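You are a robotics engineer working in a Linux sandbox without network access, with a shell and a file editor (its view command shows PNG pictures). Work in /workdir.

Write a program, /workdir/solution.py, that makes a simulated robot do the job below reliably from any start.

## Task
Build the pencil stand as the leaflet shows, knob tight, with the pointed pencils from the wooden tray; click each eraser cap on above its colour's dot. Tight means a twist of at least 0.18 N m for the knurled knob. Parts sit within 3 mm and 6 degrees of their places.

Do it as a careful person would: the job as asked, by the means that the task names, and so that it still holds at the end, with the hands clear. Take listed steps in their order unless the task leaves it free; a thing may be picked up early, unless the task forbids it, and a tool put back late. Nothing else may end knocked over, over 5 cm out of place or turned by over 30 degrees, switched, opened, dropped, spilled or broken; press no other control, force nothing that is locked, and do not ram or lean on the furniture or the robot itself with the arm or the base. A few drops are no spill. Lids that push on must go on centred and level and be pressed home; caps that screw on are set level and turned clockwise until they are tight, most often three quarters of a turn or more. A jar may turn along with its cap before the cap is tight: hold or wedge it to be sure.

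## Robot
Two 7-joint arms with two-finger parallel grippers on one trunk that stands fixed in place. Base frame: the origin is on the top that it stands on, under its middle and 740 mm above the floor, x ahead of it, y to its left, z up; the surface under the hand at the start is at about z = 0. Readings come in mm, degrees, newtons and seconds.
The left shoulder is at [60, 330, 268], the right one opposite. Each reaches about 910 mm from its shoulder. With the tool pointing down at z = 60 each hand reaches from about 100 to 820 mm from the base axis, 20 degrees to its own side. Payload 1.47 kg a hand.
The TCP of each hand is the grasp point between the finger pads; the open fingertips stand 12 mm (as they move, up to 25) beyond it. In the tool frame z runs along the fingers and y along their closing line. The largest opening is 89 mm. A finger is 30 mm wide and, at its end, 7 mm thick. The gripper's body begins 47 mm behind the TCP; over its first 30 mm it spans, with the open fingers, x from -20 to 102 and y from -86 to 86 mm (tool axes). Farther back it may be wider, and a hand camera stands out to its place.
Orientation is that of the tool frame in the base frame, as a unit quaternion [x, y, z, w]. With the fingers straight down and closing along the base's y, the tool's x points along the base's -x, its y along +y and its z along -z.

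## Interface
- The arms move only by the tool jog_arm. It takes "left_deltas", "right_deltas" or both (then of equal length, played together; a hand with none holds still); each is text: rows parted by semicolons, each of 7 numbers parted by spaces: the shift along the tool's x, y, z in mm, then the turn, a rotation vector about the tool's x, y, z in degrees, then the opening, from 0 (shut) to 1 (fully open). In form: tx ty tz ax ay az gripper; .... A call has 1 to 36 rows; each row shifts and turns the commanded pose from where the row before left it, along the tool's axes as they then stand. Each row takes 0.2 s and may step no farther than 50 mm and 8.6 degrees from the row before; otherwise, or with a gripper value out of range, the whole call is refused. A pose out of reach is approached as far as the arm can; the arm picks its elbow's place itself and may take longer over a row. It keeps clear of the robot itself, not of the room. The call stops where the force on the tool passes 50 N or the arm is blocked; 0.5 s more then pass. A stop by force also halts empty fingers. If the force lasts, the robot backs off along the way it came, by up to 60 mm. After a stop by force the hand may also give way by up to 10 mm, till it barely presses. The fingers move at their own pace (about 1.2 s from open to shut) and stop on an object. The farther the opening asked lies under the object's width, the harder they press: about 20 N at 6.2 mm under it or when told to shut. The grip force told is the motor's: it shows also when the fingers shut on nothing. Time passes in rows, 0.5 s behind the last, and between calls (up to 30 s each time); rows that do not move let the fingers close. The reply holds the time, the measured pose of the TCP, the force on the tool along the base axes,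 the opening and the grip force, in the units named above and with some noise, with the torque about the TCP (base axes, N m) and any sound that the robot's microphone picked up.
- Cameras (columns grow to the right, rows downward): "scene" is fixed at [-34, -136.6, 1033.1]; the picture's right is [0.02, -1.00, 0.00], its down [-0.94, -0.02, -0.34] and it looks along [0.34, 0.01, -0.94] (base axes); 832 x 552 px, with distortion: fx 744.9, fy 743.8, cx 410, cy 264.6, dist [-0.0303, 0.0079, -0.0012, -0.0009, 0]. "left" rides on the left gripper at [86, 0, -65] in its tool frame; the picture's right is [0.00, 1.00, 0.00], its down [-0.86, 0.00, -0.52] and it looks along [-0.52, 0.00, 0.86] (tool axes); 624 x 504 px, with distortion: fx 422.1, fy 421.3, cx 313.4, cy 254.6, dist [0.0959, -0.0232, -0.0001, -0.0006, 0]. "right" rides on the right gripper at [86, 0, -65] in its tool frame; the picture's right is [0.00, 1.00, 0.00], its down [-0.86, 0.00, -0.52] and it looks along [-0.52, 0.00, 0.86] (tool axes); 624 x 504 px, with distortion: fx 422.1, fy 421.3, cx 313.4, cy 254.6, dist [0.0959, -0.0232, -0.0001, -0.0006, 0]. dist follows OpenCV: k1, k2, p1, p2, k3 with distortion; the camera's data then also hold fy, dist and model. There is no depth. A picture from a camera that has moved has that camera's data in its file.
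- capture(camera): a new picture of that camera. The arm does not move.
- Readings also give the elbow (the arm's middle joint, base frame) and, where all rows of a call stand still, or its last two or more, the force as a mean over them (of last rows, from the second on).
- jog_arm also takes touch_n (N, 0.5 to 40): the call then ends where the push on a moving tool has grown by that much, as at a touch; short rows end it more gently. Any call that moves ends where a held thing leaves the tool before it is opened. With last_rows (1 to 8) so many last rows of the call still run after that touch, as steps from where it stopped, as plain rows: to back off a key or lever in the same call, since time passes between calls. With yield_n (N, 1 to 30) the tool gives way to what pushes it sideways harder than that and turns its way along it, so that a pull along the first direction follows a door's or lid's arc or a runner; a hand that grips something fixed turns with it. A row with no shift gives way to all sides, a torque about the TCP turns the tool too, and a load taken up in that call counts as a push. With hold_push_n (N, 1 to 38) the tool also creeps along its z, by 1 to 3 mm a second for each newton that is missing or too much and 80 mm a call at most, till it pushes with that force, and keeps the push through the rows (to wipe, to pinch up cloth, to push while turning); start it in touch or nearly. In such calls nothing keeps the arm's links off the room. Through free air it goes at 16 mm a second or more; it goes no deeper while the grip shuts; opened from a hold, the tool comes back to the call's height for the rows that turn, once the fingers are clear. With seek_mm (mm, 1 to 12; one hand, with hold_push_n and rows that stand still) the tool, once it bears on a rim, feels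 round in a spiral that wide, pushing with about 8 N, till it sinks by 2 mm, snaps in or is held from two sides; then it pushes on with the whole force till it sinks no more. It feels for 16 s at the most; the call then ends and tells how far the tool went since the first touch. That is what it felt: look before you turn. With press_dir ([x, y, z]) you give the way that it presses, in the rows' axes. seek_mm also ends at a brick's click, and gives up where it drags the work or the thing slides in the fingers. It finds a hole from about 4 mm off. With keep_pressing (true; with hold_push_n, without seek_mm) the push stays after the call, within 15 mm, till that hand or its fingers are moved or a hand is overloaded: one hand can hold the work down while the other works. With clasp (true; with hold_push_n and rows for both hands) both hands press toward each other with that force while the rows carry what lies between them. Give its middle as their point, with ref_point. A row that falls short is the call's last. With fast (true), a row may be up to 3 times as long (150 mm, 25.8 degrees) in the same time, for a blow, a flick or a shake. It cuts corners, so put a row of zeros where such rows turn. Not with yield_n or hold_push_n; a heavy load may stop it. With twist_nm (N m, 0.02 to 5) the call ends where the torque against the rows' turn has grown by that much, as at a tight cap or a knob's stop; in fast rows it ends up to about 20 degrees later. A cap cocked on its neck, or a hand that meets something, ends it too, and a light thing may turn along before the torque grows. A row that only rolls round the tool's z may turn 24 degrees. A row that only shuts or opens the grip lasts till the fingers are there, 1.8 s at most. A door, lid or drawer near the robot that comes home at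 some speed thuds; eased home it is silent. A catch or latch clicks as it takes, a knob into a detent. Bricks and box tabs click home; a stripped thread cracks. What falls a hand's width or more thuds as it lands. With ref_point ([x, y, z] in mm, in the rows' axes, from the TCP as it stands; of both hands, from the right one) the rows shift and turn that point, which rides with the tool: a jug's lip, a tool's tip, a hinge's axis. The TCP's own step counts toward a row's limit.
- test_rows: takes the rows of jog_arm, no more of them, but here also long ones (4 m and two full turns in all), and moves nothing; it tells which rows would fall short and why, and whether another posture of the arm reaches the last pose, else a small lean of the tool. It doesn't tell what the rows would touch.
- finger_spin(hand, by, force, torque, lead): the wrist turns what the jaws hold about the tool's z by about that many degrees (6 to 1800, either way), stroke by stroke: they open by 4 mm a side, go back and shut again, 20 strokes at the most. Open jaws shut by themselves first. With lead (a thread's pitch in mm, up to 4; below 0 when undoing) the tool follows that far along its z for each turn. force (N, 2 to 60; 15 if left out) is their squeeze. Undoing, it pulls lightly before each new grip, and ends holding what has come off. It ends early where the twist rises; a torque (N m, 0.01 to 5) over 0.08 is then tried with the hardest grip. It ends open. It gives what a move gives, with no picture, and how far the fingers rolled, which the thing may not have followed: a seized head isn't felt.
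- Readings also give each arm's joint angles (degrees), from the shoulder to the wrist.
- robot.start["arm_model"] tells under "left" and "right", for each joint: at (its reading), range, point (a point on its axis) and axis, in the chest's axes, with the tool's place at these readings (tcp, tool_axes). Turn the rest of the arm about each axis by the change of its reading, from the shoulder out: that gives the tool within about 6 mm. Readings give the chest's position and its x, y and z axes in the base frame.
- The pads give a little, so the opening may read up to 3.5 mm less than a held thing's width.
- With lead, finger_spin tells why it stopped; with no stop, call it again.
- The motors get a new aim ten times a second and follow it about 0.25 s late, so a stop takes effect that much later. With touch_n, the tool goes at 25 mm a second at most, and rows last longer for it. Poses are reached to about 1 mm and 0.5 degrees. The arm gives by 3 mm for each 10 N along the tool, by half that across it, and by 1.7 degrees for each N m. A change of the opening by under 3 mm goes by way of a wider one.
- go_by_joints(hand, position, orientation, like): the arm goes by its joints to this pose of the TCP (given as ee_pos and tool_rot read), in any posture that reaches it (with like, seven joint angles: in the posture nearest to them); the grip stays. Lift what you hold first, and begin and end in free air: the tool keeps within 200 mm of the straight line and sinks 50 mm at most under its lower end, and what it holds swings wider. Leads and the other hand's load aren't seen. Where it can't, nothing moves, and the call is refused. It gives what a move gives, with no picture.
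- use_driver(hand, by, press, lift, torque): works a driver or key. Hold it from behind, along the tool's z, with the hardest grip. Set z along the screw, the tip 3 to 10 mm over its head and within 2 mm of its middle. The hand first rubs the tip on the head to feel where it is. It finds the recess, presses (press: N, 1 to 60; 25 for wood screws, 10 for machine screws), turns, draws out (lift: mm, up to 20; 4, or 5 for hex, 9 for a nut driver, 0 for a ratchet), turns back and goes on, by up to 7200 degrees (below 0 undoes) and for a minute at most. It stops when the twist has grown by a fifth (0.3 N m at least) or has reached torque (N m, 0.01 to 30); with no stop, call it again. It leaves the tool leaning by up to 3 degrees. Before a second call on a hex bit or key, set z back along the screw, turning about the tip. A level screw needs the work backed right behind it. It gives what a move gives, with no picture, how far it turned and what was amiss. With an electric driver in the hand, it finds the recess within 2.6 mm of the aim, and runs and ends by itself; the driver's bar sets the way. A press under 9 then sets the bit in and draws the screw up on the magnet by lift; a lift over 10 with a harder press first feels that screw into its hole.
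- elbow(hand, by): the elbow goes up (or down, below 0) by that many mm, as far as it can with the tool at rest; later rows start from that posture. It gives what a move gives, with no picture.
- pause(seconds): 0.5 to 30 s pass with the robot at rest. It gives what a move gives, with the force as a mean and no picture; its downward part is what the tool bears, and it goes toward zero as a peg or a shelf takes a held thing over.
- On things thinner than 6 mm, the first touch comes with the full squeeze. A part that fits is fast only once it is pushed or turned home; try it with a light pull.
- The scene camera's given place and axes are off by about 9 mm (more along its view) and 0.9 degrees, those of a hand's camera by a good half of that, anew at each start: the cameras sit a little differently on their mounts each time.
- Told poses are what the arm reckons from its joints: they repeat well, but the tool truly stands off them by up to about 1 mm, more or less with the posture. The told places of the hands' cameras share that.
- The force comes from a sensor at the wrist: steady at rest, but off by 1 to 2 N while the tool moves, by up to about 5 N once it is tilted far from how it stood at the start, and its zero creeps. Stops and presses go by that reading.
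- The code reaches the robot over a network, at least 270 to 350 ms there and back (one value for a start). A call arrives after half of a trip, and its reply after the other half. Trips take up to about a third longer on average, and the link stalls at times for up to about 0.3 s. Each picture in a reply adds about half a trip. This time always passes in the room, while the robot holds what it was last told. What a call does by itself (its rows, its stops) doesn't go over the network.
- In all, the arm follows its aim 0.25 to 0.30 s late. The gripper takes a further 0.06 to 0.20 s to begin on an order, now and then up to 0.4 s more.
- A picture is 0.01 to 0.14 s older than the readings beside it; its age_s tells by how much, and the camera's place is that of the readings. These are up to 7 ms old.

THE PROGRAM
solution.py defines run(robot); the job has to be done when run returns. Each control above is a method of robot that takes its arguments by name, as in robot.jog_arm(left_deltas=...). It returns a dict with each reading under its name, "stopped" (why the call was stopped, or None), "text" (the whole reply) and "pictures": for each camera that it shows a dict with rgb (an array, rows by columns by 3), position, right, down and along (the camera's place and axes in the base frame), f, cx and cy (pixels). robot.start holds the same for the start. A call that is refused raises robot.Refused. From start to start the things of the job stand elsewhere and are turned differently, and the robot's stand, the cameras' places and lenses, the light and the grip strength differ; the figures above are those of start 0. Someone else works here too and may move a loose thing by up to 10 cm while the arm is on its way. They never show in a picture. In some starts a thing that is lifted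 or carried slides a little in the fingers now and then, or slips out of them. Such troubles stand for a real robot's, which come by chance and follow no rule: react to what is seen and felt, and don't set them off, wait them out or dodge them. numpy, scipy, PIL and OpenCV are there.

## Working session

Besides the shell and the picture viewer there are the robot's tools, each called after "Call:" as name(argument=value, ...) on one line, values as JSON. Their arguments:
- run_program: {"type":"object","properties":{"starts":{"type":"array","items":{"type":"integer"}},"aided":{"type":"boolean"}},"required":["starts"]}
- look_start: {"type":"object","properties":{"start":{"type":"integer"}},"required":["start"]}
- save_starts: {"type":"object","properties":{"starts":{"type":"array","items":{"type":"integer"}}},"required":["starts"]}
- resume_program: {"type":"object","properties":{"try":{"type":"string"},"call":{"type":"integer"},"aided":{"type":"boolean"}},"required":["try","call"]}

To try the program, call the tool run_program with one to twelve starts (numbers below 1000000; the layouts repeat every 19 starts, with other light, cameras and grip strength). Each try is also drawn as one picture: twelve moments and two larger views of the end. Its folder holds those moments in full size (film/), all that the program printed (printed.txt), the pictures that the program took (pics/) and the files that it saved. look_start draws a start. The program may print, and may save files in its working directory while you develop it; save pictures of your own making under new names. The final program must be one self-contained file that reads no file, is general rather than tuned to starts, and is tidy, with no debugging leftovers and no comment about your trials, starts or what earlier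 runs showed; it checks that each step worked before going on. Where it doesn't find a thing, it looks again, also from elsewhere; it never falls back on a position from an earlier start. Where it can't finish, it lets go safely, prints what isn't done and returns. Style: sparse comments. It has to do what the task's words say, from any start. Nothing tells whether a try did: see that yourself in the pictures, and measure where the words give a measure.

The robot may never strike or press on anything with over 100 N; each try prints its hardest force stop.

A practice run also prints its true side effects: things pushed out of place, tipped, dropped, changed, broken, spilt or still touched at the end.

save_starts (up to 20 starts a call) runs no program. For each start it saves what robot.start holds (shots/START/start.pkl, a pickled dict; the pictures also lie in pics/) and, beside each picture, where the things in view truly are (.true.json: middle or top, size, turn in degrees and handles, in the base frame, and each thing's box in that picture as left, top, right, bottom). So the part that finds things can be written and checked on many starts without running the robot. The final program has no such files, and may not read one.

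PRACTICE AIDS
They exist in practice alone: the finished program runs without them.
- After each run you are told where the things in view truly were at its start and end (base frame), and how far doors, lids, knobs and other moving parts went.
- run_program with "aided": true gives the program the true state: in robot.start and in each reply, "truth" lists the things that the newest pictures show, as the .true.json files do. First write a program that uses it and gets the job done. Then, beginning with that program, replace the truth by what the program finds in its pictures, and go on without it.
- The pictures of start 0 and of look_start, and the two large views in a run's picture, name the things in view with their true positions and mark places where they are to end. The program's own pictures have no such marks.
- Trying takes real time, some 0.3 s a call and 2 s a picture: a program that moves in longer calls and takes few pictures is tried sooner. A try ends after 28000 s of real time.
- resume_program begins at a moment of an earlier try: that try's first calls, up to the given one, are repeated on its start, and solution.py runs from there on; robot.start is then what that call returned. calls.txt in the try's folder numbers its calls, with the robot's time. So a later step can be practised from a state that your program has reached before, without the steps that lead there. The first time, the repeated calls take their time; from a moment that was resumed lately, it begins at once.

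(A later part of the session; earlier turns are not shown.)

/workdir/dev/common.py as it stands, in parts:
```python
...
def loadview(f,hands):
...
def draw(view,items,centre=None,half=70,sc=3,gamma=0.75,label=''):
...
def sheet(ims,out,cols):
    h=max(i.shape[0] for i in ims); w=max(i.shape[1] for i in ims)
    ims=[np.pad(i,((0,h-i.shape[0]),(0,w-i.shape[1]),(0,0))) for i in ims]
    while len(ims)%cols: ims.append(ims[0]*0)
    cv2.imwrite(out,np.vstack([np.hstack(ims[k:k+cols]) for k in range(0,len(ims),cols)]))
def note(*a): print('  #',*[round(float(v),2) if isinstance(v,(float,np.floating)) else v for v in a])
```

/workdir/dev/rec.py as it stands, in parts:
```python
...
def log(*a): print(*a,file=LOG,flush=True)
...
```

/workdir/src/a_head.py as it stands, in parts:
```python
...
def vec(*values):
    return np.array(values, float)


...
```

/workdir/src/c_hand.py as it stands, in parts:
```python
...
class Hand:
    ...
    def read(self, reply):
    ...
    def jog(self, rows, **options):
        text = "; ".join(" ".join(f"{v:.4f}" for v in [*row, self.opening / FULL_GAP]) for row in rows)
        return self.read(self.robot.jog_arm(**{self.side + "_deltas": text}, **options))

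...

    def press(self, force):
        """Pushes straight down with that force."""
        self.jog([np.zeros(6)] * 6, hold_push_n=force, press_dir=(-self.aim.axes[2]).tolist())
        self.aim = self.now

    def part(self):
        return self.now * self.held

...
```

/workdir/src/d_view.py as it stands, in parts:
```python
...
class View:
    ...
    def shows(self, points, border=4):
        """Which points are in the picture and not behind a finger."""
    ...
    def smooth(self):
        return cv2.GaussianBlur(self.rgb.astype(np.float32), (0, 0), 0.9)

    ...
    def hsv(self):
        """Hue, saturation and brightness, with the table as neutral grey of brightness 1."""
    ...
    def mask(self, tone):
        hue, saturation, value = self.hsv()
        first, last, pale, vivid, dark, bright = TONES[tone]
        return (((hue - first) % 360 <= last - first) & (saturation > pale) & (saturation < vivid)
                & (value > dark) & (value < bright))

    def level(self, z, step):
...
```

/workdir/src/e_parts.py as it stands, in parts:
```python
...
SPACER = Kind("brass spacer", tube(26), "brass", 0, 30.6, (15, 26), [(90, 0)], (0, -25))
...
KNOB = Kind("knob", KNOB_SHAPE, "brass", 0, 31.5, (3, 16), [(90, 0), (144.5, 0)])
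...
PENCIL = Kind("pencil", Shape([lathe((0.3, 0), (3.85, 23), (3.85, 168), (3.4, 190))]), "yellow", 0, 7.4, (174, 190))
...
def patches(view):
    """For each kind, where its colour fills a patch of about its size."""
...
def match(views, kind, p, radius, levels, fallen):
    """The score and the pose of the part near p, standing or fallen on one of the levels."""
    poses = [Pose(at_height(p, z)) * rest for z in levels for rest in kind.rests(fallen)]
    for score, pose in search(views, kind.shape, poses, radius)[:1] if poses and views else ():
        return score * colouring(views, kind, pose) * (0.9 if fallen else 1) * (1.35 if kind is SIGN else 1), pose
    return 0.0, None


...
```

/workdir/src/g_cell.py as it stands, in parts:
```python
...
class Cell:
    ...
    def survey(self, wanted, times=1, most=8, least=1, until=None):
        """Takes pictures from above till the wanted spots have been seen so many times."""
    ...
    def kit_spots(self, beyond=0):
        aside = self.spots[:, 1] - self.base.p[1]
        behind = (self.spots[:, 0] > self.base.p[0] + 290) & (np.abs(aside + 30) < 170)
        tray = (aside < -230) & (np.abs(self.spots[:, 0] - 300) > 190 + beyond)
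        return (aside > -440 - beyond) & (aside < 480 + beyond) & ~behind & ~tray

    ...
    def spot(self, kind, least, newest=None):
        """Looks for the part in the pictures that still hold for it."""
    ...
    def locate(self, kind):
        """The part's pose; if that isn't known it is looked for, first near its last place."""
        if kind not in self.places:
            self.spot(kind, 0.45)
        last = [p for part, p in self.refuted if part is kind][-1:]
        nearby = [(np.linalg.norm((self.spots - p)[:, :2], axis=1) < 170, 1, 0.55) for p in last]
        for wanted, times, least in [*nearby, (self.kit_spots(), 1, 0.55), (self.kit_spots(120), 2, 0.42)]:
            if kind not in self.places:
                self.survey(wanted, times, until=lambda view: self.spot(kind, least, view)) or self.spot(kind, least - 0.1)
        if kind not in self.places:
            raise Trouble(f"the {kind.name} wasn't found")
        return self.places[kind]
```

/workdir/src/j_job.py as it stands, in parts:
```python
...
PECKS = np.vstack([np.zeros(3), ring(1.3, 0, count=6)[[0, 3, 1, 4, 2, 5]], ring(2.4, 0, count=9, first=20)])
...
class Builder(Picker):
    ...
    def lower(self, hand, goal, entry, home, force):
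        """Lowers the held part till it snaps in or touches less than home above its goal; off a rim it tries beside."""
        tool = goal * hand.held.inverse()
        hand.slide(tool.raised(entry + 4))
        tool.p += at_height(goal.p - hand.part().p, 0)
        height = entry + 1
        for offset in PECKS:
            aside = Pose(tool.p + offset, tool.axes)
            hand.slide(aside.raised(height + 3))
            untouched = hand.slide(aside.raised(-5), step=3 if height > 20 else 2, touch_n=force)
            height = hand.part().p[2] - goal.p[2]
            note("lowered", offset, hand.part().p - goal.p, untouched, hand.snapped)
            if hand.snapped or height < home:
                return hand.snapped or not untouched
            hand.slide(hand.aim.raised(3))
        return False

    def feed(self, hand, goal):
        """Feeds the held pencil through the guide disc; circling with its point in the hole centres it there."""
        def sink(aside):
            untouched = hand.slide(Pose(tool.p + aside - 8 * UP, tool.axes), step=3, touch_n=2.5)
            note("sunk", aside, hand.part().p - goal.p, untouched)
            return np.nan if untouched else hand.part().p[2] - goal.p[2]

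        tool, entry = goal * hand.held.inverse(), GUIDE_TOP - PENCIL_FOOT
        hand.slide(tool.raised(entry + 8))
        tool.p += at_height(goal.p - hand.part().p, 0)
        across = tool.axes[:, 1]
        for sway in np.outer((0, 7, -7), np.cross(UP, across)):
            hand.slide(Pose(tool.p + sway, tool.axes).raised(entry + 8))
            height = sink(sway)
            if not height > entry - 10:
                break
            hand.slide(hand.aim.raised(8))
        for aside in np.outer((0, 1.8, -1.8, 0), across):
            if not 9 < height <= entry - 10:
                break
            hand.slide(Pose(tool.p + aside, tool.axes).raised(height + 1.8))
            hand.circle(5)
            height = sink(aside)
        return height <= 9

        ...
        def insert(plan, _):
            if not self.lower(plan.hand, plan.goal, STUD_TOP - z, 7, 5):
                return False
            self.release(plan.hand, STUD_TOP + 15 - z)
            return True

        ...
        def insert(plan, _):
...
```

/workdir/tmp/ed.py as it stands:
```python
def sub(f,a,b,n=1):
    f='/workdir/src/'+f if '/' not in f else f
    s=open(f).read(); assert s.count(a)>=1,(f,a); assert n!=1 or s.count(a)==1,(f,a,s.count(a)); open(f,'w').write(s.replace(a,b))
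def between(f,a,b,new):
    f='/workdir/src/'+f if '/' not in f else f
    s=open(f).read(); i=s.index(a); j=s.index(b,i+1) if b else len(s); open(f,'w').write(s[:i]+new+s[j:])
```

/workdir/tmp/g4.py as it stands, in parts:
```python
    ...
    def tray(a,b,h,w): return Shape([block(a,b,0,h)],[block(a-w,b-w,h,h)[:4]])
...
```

```bash
cd /workdir && cat > st.sh <<'E'
#!/bin/bash
# st.sh run step [all] : one step's log
awk -v s="$2" '/^STEP/{p=($2==s)} p' /workdir/runs/$1/log.txt | if [ -z "$3" ]; then grep -v "^[0-9].*-> .*gap [0-9.]* *$" | sed -E 's/^([0-9]+ [0-9]+s [a-z_\/]+ [lr]) .*-> /\1 -> /'; else cat; fi | grep -v "CHECKP\|view [0-9]" | sed -E 's/ +/ /g; s/\[ /[/g; s/array//g' | cut -c1-${W:-170}
E
chmod +x st.sh; ./st.sh 019_start14 3; ./st.sh 019_start14 8
```

```text
STEP 3 guide disc real 901 cpu 76
 # sight guide disc 1 0.83 (([282.54, 605.93, 0. ]), 0.0)
 # refined guide disc [281.77 606.92 12.21] 33.06 0.0 0.94
 TRUE guide disc [282.0, 607.0, 13.0] yaw -87.0 tilt 0 err [0.2 0.1 0.8]
 # plan ('left', 'Seat', 7.1)
 # refined guide disc [281.74 606.93 12.17] 33.07 0.0 0.02
 TRUE guide disc [208.0, 654.0, 13.0] yaw -85.0 tilt 0 err [-73.7 47.1 0.8]
 # spot guide disc 1 0.0 None
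 # spot guide disc 3 0.82 (([208.52, 653.47, 13. ]), 0.0)
 # sight guide disc 1 0.88 (([207.04, 654.49, 0. ]), 0.0)
 # refined guide disc [208.15 653.2 12.04] 34.88 0.0 0.99
 TRUE guide disc [208.0, 654.0, 13.0] yaw -85.0 tilt 0 err [-0.2 0.8 1. ]
 # plan ('left', 'Seat', 7.0)
 # refined guide disc [207.7 653.53 12.62] 34.8 0.0 0.96
 TRUE guide disc [208.0, 654.0, 13.0] yaw -85.0 tilt 0 err [0.3 0.5 0.4]
 # gripped 33.9 34 [-0.3 0.07 0.08]
 # in hand [0.1 -0.05 -0.19] [-0.21 -0.46 0.06] shift 0.25 support 0.76 33.9
 TRUE held guide disc [207.0, 654.0, 71.0] yaw -85.0 tilt 0 err [-0.4 0.2 0.9] tool [0.1 -0.4 -0.9] 
 # in hand [0.31 0.07 -0.27] [-0.22 -0.22 0.16] shift 0.25 support 0.8 33.9
 TRUE held guide disc [320.0, 305.0, 164.0] yaw -150.0 tilt 0 err [-0. 0.8 1. ] tool [-0. -0.7 -1. ] 
145 306s lower/slide l -> [320.7, 304.5, 131.8] F [-0.3, -0.1, -1.0] Tz 0.0 gap 33.9 stopped in row 13 (left hand): TOUCH
 # lowered [0. 0. 0.] [0.42 -0.12 25.72] False False
148 310s lower/slide l -> [321.0, 304.6, 133.9] F [-4.3, 1.4, 0.9] Tz 0.01 gap 33.9 stopped in row 2 (left hand): TOUCH
 # lowered [1.3 0. 0. ] [0.57 0.13 27.82] False False
151 315s lower/slide l -> [320.2, 304.7, 127.8] F [-2.8, 1.4, -1.8] Tz 0.0 gap 33.9 stopped in row 5 (left hand): TOUCH
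 # lowered [-1.3 0. 0. ] [0.3 0.3 21.72] False False
154 323s lower/slide l -> [320.7, 304.9, 130.4] F [-3.7, 1.4, -1.5] Tz 0.04 gap 33.9 stopped in row 2 (left hand): TOUCH
 # lowered [0.65 1.13 0. ] [0.5 0.2 24.32] False False
157 388s lower/slide l -> [320.8, 304.7, 127.8] F [-4.0, 2.1, -1.0] Tz -0.03 gap 33.9 stopped in row 4 (left hand): TOUCH
 # lowered [-0.65 -1.13 0. ] [0.75 0.23 21.72] False False
160 392s lower/slide l -> [320.7, 304.8, 123.1] F [-3.3, 1.3, -1.7] Tz -0.02 gap 33.9 stopped in row 5 (left hand): TOUCH
 # lowered [-0.65 1.13 0. ] [0.73 0.33 17.02] False False
163 399s lower/slide l -> [321.2, 304.4, 105.6] F [-3.9, 5.5, 1.6] Tz -0.02 gap 33.9 stopped in row 13 (left hand): TOUCH
 # lowered [0.65 -1.13 0. ] [0.84 -0.15 -0.48] False False
 # check guide disc [0.56 -0.33 -0.3 ] -0.07 support 0.82 colour 1.0
 TRUE placed guide disc [321.0, 305.0, 81.0] yaw -150.0 tilt 0 err [0.9 0.5 0. ]
STEP 8 pencil 1 real 2425 cpu 182
 # refined pencil [208.8 47.21 34.84] 0.0 90.0 0.92
 TRUE pencil [210.0, 47.0, 35.0] yaw -176.0 tilt 90 err [1.2 -0.2 0.2]
 # plan ('right', 'Seat', 15.8)
 # refined pencil [208.11 46.91 33.89] 0.0 90.0 0.62
 TRUE pencil [210.0, 47.0, 35.0] yaw -176.0 tilt 90 err [1.9 0.1 1.1]
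 # gripped 6.6 7.7 [-0.41 0.67 0.02]
 TRUE held pencil [210.0, 47.0, 92.0] yaw -5.0 tilt 90 err [1.8 0.1 0.3] tool [1.3 0. -1.3] 
 TRUE held pencil [330.0, 341.0, 203.0] yaw 135.0 tilt 7 err [9.5 -8.4 2.1] tool [-5.5 0.7 -11.6] SLIP
283 858s sink/slide r -> [335.8, 334.6, 267.0] F [0.0, 0.3, -0.2] Tz 0.05 gap 6.6 stopped in row 7 (right hand): TOUCH
 # sunk [-0. 0. 0.] [-0.26 1.44 59.46] False
286 863s sink/slide r -> [330.9, 338.2, 266.8] F [-0.2, 0.2, 0.0] Tz 0.02 gap 6.6 stopped in row 7 (right hand): TOUCH
 # sunk [-4.95 4.95 0. ] [-5.16 5.04 59.26] False
289 869s sink/slide r -> [341.5, 328.7, 266.6] F [-0.3, 0.0, 0.1] Tz 0.01 gap 6.6 stopped in row 7 (right hand): TOUCH
 # sunk [4.95 -4.95 -0. ] [5.44 -4.46 59.06] False
 # PUT DOWN [208.11 46.91 33.89] 90.0
 # refined pencil [210.61 48.08 34.72] 0.0 90.0 0.89
 TRUE pencil [211.0, 47.0, 34.0] yaw 0.0 tilt 90 err [0.4 -1.1 -0.7]
 # plan ('right', 'Seat', 14.8)
 # refined pencil [208.53 47.67 33.3 ] 0.0 90.0 0.63
 TRUE pencil [211.0, 47.0, 34.0] yaw 0.0 tilt 90 err [2.5 -0.7 0.7]
 # gripped 6.6 7.7 [-0.53 -0.2 -0.08]
 TRUE held pencil [211.0, 47.0, 92.0] yaw 2.0 tilt 90 err [2.4 -0.6 0.9] tool [1.4 0.8 -2.1] SLIP
 TRUE held pencil [336.0, 334.0, 205.0] yaw 135.0 tilt 14 err [15.4 -15.4 4.1] tool [-9.1 0.1 -20.2] SLIP
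317 928s sink/slide r -> [335.2, 332.8, 262.3] F [0.0, 0.1, -0.7] Tz 0.04 gap 6.6 stopped in row 8 (right hand): TOUCH
 # sunk [-0. 0. 0.] [-1.17 -0.03 55. ] False
320 934s sink/slide r -> [330.5, 337.1, 261.8] F [0.0, 0.1, -0.2] Tz 0.04 gap 6.6 stopped in row 8 (right hand): TOUCH
 # sunk [-4.95 4.95 0. ] [-4.48 3.75 54.35] False
323 939s sink/slide r -> [340.4, 327.0, 261.4] F [0.1, 0.1, -0.3] Tz 0.05 gap 6.6 stopped in row 8 (right hand): TOUCH
 # sunk [4.95 -4.95 -0. ] [3.79 -7.66 53.98] False
 # PUT DOWN [208.53 47.67 33.3 ] 90.0
 # refined pencil [210.3 46.67 34.65] 0.0 90.0 0.89
 TRUE pencil [211.0, 46.0, 34.0] yaw 14.0 tilt 90 err [0.7 -0.7 -0.7]
 # plan ('right', 'Seat', 14.9)
 # refined pencil [209.59 46.51 34.32] 0.0 90.0 0.65
 TRUE pencil [211.0, 46.0, 34.0] yaw 14.0 tilt 90 err [1.4 -0.5 -0.3]
 # gripped 6.6 7.7 [0.07 0.14 0.1 ]
 TRUE held pencil [210.0, 46.0, 92.0] yaw 36.0 tilt 90 err [0.6 0.3 -0.3] tool [0.7 -0.2 -0.1] 
 TRUE held pencil [320.0, 349.0, 203.0] yaw 135.0 tilt 0 err [-0.2 -0. 1.5] tool [1.3 -0.1 -0.8] 
351 999s sink/slide r -> [335.5, 333.7, 246.4] F [0.4, -0.1, -0.6] Tz 0.04 gap 6.6 stopped in row 14 (right hand): TOUCH
 # sunk [-0. 0. 0.] [-0.63 0.2 38.39] False
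354 1014s sink/slide r -> [335.4, 332.7, 207.5] F [-0.1, 0.3, -0.3] Tz 0.06 gap 6.6 stopped in row 17 (right hand): TOUCH
 # sunk [0. 0. 0.] [-0.74 -0.39 -0.48] False
 # top 0.52 0.75 [-0.83 -1.33 190. ] 18.47 0.43
 TRUE pencil [320.0, 348.0, 113.0] yaw 134.0 tilt 0 err [-0. -0.2 0.5]
```

```bash
cd /workdir && for s in 8 9 10 11; do ./st.sh 019_start16 $s | grep -v "refined\|plan\|TOUCH"; done; ./st.sh 019_start16 5 | grep -v "refined\|TOUCH"
```

```text
STEP 8 pencil 1 real 2408 cpu 183
 TRUE pencil [315.0, -551.0, 34.0] yaw 9.0 tilt 90 err [0.7 0. -0.7]
 TRUE pencil [315.0, -551.0, 34.0] yaw 9.0 tilt 90 err [1.5 0.5 0.6]
 # gripped 6.8 7.7 [0.44 0.03 -0.11]
 TRUE held pencil [314.0, -551.0, 93.0] yaw 34.0 tilt 90 err [1. 0.8 1.8] tool [-0.1 -0.7 -2.1] SLIP
 TRUE held pencil [360.0, -174.0, 202.0] yaw 135.0 tilt 0 err [1.1 -1. 1. ] tool [-0. 0.1 -1.8] 
 # sunk [-0. 0. 0.] [0.72 -0.2 38.02] False
 # sunk [0. 0. -0.] [-1.47 0.75 38.18] False
 # sunk [1.27 1.27 -0. ] [1.32 0.6 37.92] False
 # sunk [-1.27 -1.27 0. ] [-1. -0.48 38.05] False
 # sunk [0. 0. -0.] [-0.43 -1.39 37.99] False
 # PUT DOWN [313.46 -551.49 33.42] 90.0
 TRUE pencil [315.0, -552.0, 34.0] yaw 6.0 tilt 90 err [0.2 -0.3 -1.2]
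 TRUE pencil [315.0, -552.0, 34.0] yaw 6.0 tilt 90 err [-1.2 -0.5 -1.4]
 # gripped 6.8 7.7 [0.11 -0.12 0.33]
 TRUE held pencil [315.0, -552.0, 92.0] yaw 5.0 tilt 90 err [-0.8 -0.5 -1.4] tool [0.1 0.3 1.6] 
 TRUE held pencil [355.0, -169.0, 200.0] yaw 135.0 tilt 2 err [-3.6 3.2 -1.1] tool [1.9 -0.3 4.5] SLIP
 # sunk [-0. 0. 0.] [0.06 -0.26 63.05] False
 # sunk [-4.94 4.96 0. ] [-5.24 4.14 63.45] False
 # sunk [4.94 -4.96 -0. ] [4.27 -6.68 40.12] False
 # sunk [0. 0. -0.] [-1.12 -0.63 1.35] False
 # top 0.55 0.88 [-0.94 2.32 190. ] 18.72 0.37
 TRUE pencil [358.0, -172.0, 113.0] yaw 135.0 tilt 1 err [0. -0.3 0.5]
STEP 9 pencil 2 real 2583 cpu 190
 TRUE pencil [303.0, -489.0, 35.0] yaw -160.0 tilt 90 err [0.6 -0.9 0.3]
 TRUE pencil [303.0, -489.0, 35.0] yaw -160.0 tilt 90 err [2.3 -0.3 2.1]
 # gripped 6.8 7.7 [-0.05 0.16 0.1 ]
 TRUE held pencil [303.0, -489.0, 93.0] yaw 65.0 tilt 90 err [2.5 -0.6 2.3] tool [0.7 1. -3.3] SLIP
 TRUE held pencil [359.0, -219.0, 203.0] yaw 120.0 tilt 0 err [0.7 -2. 1.8] tool [0.2 -0.4 -2.7] SLIP
 # sunk [-0. 0. 0.] [0.05 0.24 37.48] False
 # sunk [0. 0. 0.] [1.13 -0.05 -1.46] False
 # top 0.52 0.7 [2.76 -3.01 190. ] 19.45 0.39
 TRUE pencil [359.0, -218.0, 113.0] yaw 120.0 tilt 1 err [-0.7 0.5 0.5]
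STEP 10 pencil 3 real 2631 cpu 192
 TRUE pencil [316.0, -584.0, 35.0] yaw -153.0 tilt 90 err [0.4 -0.8 0.4]
 TRUE pencil [316.0, -584.0, 35.0] yaw -153.0 tilt 90 err [-0. -0.5 1.7]
 # gripped 6.8 7.7 [-0.24 -0.02 -0.19]
 TRUE held pencil [316.0, -584.0, 93.0] yaw 52.0 tilt 90 err [0. -0.3 1.7] tool [1.2 -0.3 -1.2] 
 TRUE held pencil [319.0, -153.0, 200.0] yaw -120.0 tilt 3 err [-1.6 -2.2 -1.1] tool [-1.2 -0.3 2.7] SLIP
 # sunk [0. 0. -0.] [-0.28 0. 63.39] False
 # sunk [3.51 6.06 -0. ] [3.82 5.6 40.69] False
 # sunk [0. -0. -0.] [-1.08 0.34 1.78] False
 # top 0.79 0.79 [0.63 1.97 190. ] 21.02 0.49
 TRUE pencil [320.0, -150.0, 113.0] yaw -120.0 tilt 1 err [-0.5 -0.3 0.5]
STEP 11 pencil 4 real 2694 cpu 196
 TRUE pencil [299.0, -457.0, 35.0] yaw -175.0 tilt 90 err [0.8 0.1 0. ]
 TRUE pencil [299.0, -457.0, 35.0] yaw -175.0 tilt 90 err [0.4 -0. 0.4]
 # gripped 6.8 7.7 [0.19 -0.16 0.06]
 TRUE held pencil [298.0, -457.0, 92.0] yaw -18.0 tilt 90 err [-0. -0.2 0. ] tool [-0.1 0.2 0. ] 
 TRUE held pencil [321.0, -240.0, 201.0] yaw 120.0 tilt 0 err [0.5 -1. 0.3] tool [-0.4 -0.1 -1.1] 
 # sunk [-0. 0. 0.] [0.24 0.1 0.4 ] False
 # top 0.6 0.84 [3.04 1.11 190. ] 19.09 0.39
 TRUE pencil [322.0, -239.0, 113.0] yaw 120.0 tilt 1 err [0.5 -0.5 0.5]
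STEP 5 knob real 1437 cpu 116
 # sight knob 1 0.87 (([461.07, 203.81, 0. ]), 0.0)
 TRUE knob [461.0, 203.0, 13.0] yaw -84.0 tilt 0 err [0. -1.2 0.3]
 # plan ('left', 'Seat', 1.3)
 # sight knob 2 0.82 (([461.51, 203.94, 0. ]), 0.0)
 TRUE knob [461.0, 203.0, 13.0] yaw -84.0 tilt 0 err [-0.1 -0.5 1.2]
 # gripped 30.8 31.5 [-0.17 0.69 0.09]
 # DROPPED [460.8 203.9 84.8] [461.18 203.76 57.46]
 # spot knob 0 0.0 None
 # spot knob 1 0.0 None
 # spot knob 1 0.0 None
 # spot knob 4 0.19 (([345.1 , -216.12, 26.02]), 144.50000000000003)
 # spot knob 5 0.17 (([207.97, -549.51, 11.92]), 144.50000000000003)
 # spot knob 1 0.02 (([176.5, 359.1, 12.5]), 0.0)
 # spot knob 3 0.27 (([284.9 , -158.48, 15.6 ]), 89.99999999999999)
 # spot knob 1 0.14 (([186.83, -763.02, 15.6 ]), 89.99999999999999)
 # spot knob 1 0.57 (([465.9 , 221.41, 12.5 ]), 0.0)
 # sight knob 1 0.84 (([467.5 , 221.18, 0. ]), 0.0)
 TRUE knob [467.0, 222.0, 13.0] yaw -82.0 tilt 0 err [-0.2 1. 0.2]
 # plan ('right', 'Seat', 0.6)
 # sight knob 2 0.82 (([467.16, 221.76, 0. ]), 0.0)
 TRUE knob [467.0, 222.0, 13.0] yaw -82.0 tilt 0 err [-0.1 0.3 1.1]
 # gripped 30.8 31.5 [0.11 -0.47 0.4 ]
 # in hand [0.92 0.16 -1.23] [-0.72 0.02 -0. ] shift 0.4 support 0.74 30.4
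 TRUE held knob [467.0, 222.0, 70.0] yaw -83.0 tilt 0 err [-0.3 0.3 0.4] tool [0.1 -0.4 -0.3] 
 # in hand [1. 0.11 0.85] [-0.12 -0.38 0. ] shift 1.48 support 0.78 30.4
 TRUE held knob [320.0, -194.0, 161.0] yaw -113.0 tilt 0 err [-0.1 -0. -1.4] tool [-0.1 -0.1 1.4] 
 # lowered [0. 0. 0.] [-0.03 -0.44 9.25] False False
 # lowered [1.3 0. 0. ] [2.87 -1.18 11.85] False False
 # lowered [-1.3 0. 0. ] [-0.04 -0.5 9.45] False False
 # lowered [0.65 1.13 0. ] [0.32 -0.37 9.05] False False
252 614s mount/insert r -> [319.7, -195.3, 147.8] F [-0.1, -0.1, 0.5] Tz 0.0 gap 47.1 | fingers rolled: 1110.0 | strokes: 7
253 677s mount/insert r -> [320.5, -194.9, 144.1] F [-0.2, -0.2, 0.3] Tz -0.01 gap 47.1 | fingers rolled: 890.0 | strokes: 6
254 712s mount/insert r -> [320.5, -195.1, 142.4] F [-0.4, -0.3, 0.5] Tz -0.01 gap 47.1 the twist at the wrist rose to the torque asked for | fingers rolled: 183.0 | stro
 # check knob [-0.03 -0.03 -1.08] 0.0 support 0.78 colour 0.88
 TRUE placed knob [320.0, -195.0, 126.0] yaw -155.0 tilt 0 err [-0. -0.3 -0.5]
```

```bash
cd /workdir && grep -n "view.*survey" runs/019_start16/log.txt | sed -n 7,16p | tr '\n' ' '; cat > tmp/sv2.py <<'E'
exec(open('/workdir/dev/common.py').read())
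d=sys.argv[1]; p=vec(*map(float,sys.argv[2].split(','))); ims=[]
for n in sys.argv[3].split(','):
    v=loadview(glob.glob(f'runs/{d}/v_{int(n):03d}_*')[0],{})
    ims.append(draw(v,[],p,int(sys.argv[4]) if len(sys.argv)>4 else 50,2,0.75,f'{n} shows {v.shows(p)}'))
sheet(ims,'tmp/a.png',7)
E
N=$(awk '/DROPPED/{p=1} p&&/view.*survey/{print $2}' runs/019_start16/log.txt | head -7 | paste -sd,); python3 tmp/sv2.py 019_start16 467,222,13 $N 45; echo; ./st.sh 019_start0 3 | grep "lowered\|sight\|gripped\|TRUE\|stopped" | cut -c1-120| head -30; ./st.sh 019_start7 4 | grep -v "refined\|TRUE"; ./st.sh 019_start11 4 | grep lowered;  ./st.sh 019_start7 2 | grep lowered
```

```text
255:   view 41 survey call 197 259:   view 42 survey call 200 267:   view 43 survey call 208 271:   view 44 survey call 212 274:   view 45 survey call 215 278:   view 46 survey call 219 281:   view 47 survey call 222 553:   view 79 survey call 426 558:   view 80 survey call 432 563:   view 81 survey call 438 
 # sight guide disc 1 0.89 (([286.4 , 209.71, 0. ]), 0.0)
 TRUE guide disc [285.0, 210.0, 13.0] yaw -90.0 tilt 0 err [-0.5 0.2 1.2]
 TRUE guide disc [285.0, 210.0, 13.0] yaw -90.0 tilt 0 err [-0.6 0. 1.2]
 # gripped 0.0 34 [-0.23 0.03 0.34]
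 # sight guide disc 1 0.01 (([277.81, 220.68, 0. ]), 0.0)
 # sight guide disc 1 0.85 (([277.38, 133.48, 0. ]), 0.0)
 TRUE guide disc [278.0, 133.0, 13.0] yaw -89.0 tilt 0 err [0.3 0.2 0.6]
 TRUE guide disc [278.0, 133.0, 13.0] yaw -89.0 tilt 0 err [0. -0.1 0.2]
 # gripped 32.7 34 [0.33 -0.05 0.27]
 TRUE held guide disc [278.0, 133.0, 71.0] yaw -89.0 tilt 0 err [0.5 -0.4 0.5] tool [0.6 -0.1 -0.5] 
 TRUE held guide disc [320.0, -95.0, 163.0] yaw -90.0 tilt 0 err [-0.3 -0.2 -0. ] tool [-0. 0.4 0. ] 
170 418s lower/slide l -> [320.4, -95.4, 145.1] F [-0.1, 0.2, -0.7] Tz 0.01 gap 32.7 stopped in row 9 (left hand): TOUCH
 # lowered [0. 0. 0.] [-0.03 -0.12 38.83] False False
173 422s lower/slide l -> [321.4, -95.5, 145.7] F [0.0, 0.1, -0.5] Tz 0.01 gap 32.7 stopped in row 4 (left hand): TOUCH
 # lowered [1.3 0. 0. ] [0.85 -0.5 39.43] False False
176 428s lower/slide l -> [320.0, -95.2, 129.1] F [1.1, -0.1, -1.5] Tz 0.0 gap 32.7 stopped in row 9 (left hand): TOUCH
 # lowered [-1.3 0. 0. ] [-0.38 -0.19 22.83] False False
179 432s lower/slide l -> [320.6, -95.2, 127.3] F [-0.2, 0.2, -0.8] Tz 0.0 gap 32.7 stopped in row 5 (left hand): TOUCH
 # lowered [0.65 1.13 0. ] [0.03 0.14 21.03] False False
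182 438s lower/slide l -> [320.3, -95.1, 106.0] F [-0.2, 0.9, 0.1] Tz 0.01 gap 32.7 stopped in row 10 (left hand): TOUCH
 # lowered [-0.65 -1.13 0. ] [-0.28 -0.17 -0.27] False False
 TRUE placed guide disc [320.0, -95.0, 81.0] yaw -90.0 tilt 0 err [-0.3 -0. 0. ]
STEP 4 top collar real 1377 cpu 115
 # sight top collar 1 0.52 (([201.14, -344.62, 0. ]), 0.0)
 # plan ('left', 'Seat', 16.5)
REFUSED go_by_joints left {'position': [204.0, -343.5, 90.2], 'like': [71.7, 54.8, 0.0, 59.0, 21.5, 68.9, -101.5]} it found no way there; nothing moved
163 383s swing/slide l -> [230.2, -335.5, 121.4] F [0.5, -0.2, 0.0] Tz -0.01 gap 45.1 | left hand out of reach, approached as far as the arm can: row 2 (row 2: the arm wo
REFUSED go_by_joints left {'position': [204.0, -343.5, 90.2], 'like': [71.7, 54.8, 0.0, 59.0, 21.5, 68.9, -101.5]} it found no way there; nothing moved
164 386s swing/slide l -> [229.9, -335.8, 120.6] F [0.6, 0.2, -0.1] Tz 0.0 gap 45.1 | left hand out of reach, approached as far as the arm can: row 1 (row 1: the arm woul
 # sight top collar 1 0.65 (([201.85, -343.93, 0. ]), 0.0)
 # plan ('right', 'Seat', 30.7)
 # sight top collar 2 0.66 (([201.93, -344.81, 0. ]), 0.0)
 # gripped 30.5 30.6 [0.04 0.14 -0.01]
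 # in hand [-0.1 0.35 -0.4 ] [-0.14 0.19 -0. ] shift 0.52 support 0.79 30.5
 # in hand [-0.05 0.25 -0.5 ] [-0.29 0.12 0. ] shift 0.49 support 0.78 30.5
189 437s lower/slide r -> [322.2, -294.0, 125.7] F [0.1, 0.1, 0.4] Tz 0.0 gap 30.5 stopped in row 13 (right hand): TOUCH
 # lowered [0. 0. 0.] [-0.09 0.3 -0.28] False False
 # check top collar [0.76 -0.02 0.89] 0.0 support 0.76 colour 0.72
 # lowered [0. 0. 0.] [0.14 0.36 11.76] False False
 # lowered [1.3 0. 0. ] [0.85 -0.18 13.56] False False
 # lowered [-1.3 0. 0. ] [-0.61 -0.37 12.46] False False
 # lowered [0.65 1.13 0. ] [0.33 0.6 12.57] False False
 # lowered [-0.65 -1.13 0. ] [0.01 -0.8 13.26] False False
 # lowered [-0.65 1.13 0. ] [-0.41 0.03 0.16] False False
 # lowered [0. 0. 0.] [0.44 -0.38 63.95] False False
 # lowered [1.3 0. 0. ] [2.62 0.23 66.45] False False
 # lowered [-1.3 0. 0. ] [0.46 0.03 0.65] False False
```

View /workdir/tmp/a.png

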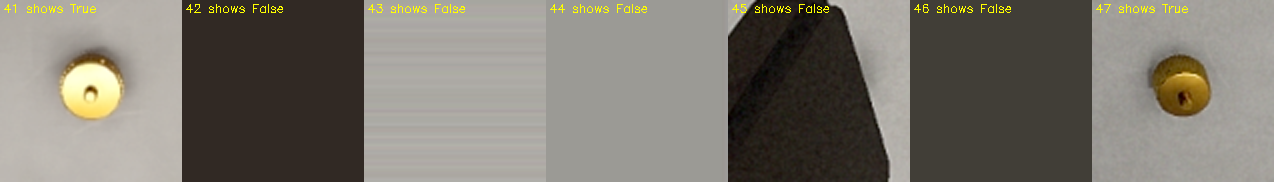

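```bash
cd /workdir && python3 - <<'E'
exec(open('/workdir/tmp/ed.py').read())
sub('d_view.py','''        return (((hue - first) % 360 <= last - first) & (saturation > pale) & (saturation < vivid)
                & (value > dark) & (value < bright))
''','''        mask = ((hue - first) % 360 <= last - first) & (saturation > pale) & (saturation < vivid) & (value > dark) & (value < bright)
        if tone == "brass":
            mask |= (np.abs(hue - 55) < 20) & (saturation > 0.1) & (self.smooth()[..., 0] > 235)
        return mask
''')
f='g_cell.py'
between(f,'''        last = [p for part, p in self.refuted''','''        if kind not in self.places:
            raise''','''        likely = [p for part, p in self.refuted if part is kind][-1:]
        if kind is PENCIL and self.tray:
            likely.insert(0, self.tray.p)
        searches = [(np.linalg.norm((self.spots - p)[:, :2], axis=1) < 170, np.inf, 3, 0.55) for p in likely]
        searches += [(self.kit_spots(), 1, 8, 0.55), (self.kit_spots(120), 2, 12, 0.45), (self.kit_spots(250), 4, 16, 0.42)]
        for wanted, times, most, least in searches:
            if kind not in self.places:
                self.survey(wanted, times, most, until=lambda view: self.spot(kind, least, view)) or self.spot(kind, least - 0.1)
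''')
f='j_job.py'
sub(f,'for offset in PECKS:','for attempt, offset in enumerate(PECKS):')
sub(f,'''            note("lowered", offset, hand.part().p - goal.p, untouched, hand.snapped)
            if hand.snapped or height < home:
''','''            if home < height < entry - 20:
                hand.press(8, 6.0)
                height = hand.part().p[2] - goal.p[2]
            note("lowered", offset, hand.part().p - goal.p, untouched, hand.snapped)
            if hand.snapped or height < home + min(0.4 * attempt, 1.2):
''')
sub(f,'np.outer((0, 1.8, -1.8, 0), across)','np.outer((0, 0, 1.6, -1.6, 0, 0.8, -0.8), across)')
sub(f,'np.outer((0, 7, -7), np.cross','np.outer((0, 6, -6, 12, -12), np.cross')
sub(f,'''            if not height > entry - 10:
                break
''','''            if not height > entry - 4:
                break
''')
sub(f,'if not 9 < height <= entry - 10:','if not 9 < height < entry - 12:')
f='c_hand.py'
sub(f,'''    def press(self, force):
        """Pushes straight down with that force."""
        self.jog([np.zeros(6)] * 6,''','''    def press(self, force, seconds=1.2):
        """Pushes straight down with that force."""
        self.jog([np.zeros(6)] * round(seconds * 5),''')
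E
cat > tmp/k3.py <<'E'
exec(open('/workdir/dev/common.py').read())
v=loadview(glob.glob('runs/019_start16/v_041_*')[0],{})
print(patches(v)[KNOB],match([v],KNOB,vec(467,222,13),10,[0],False)[0],match([v],SPACER,vec(467,222,13),10,[0],False)[0])
for f in sorted(glob.glob('runs/019_start*/v_00[1-4]_*'))[::4]:
    v=loadview(f,{}); h,s,_=v.hsv(); print(int(((np.abs(h - 55) < 20) & (s > 0.1) & (v.smooth()[..., 0] > 235)).sum()),end=' ')
E
python3 tmp/k3.py; ./mk.sh "" 99
```

```text
[[467.34 222.33  13.  ]
 [377.34 412.33  13.  ]
 [255.34 464.33  13.  ]
 [433.34 492.33  13.  ]] 0.8051309316016562 0.8797201545096106
145 226 0 0 0 0 0 224 0 17 123 0 
```

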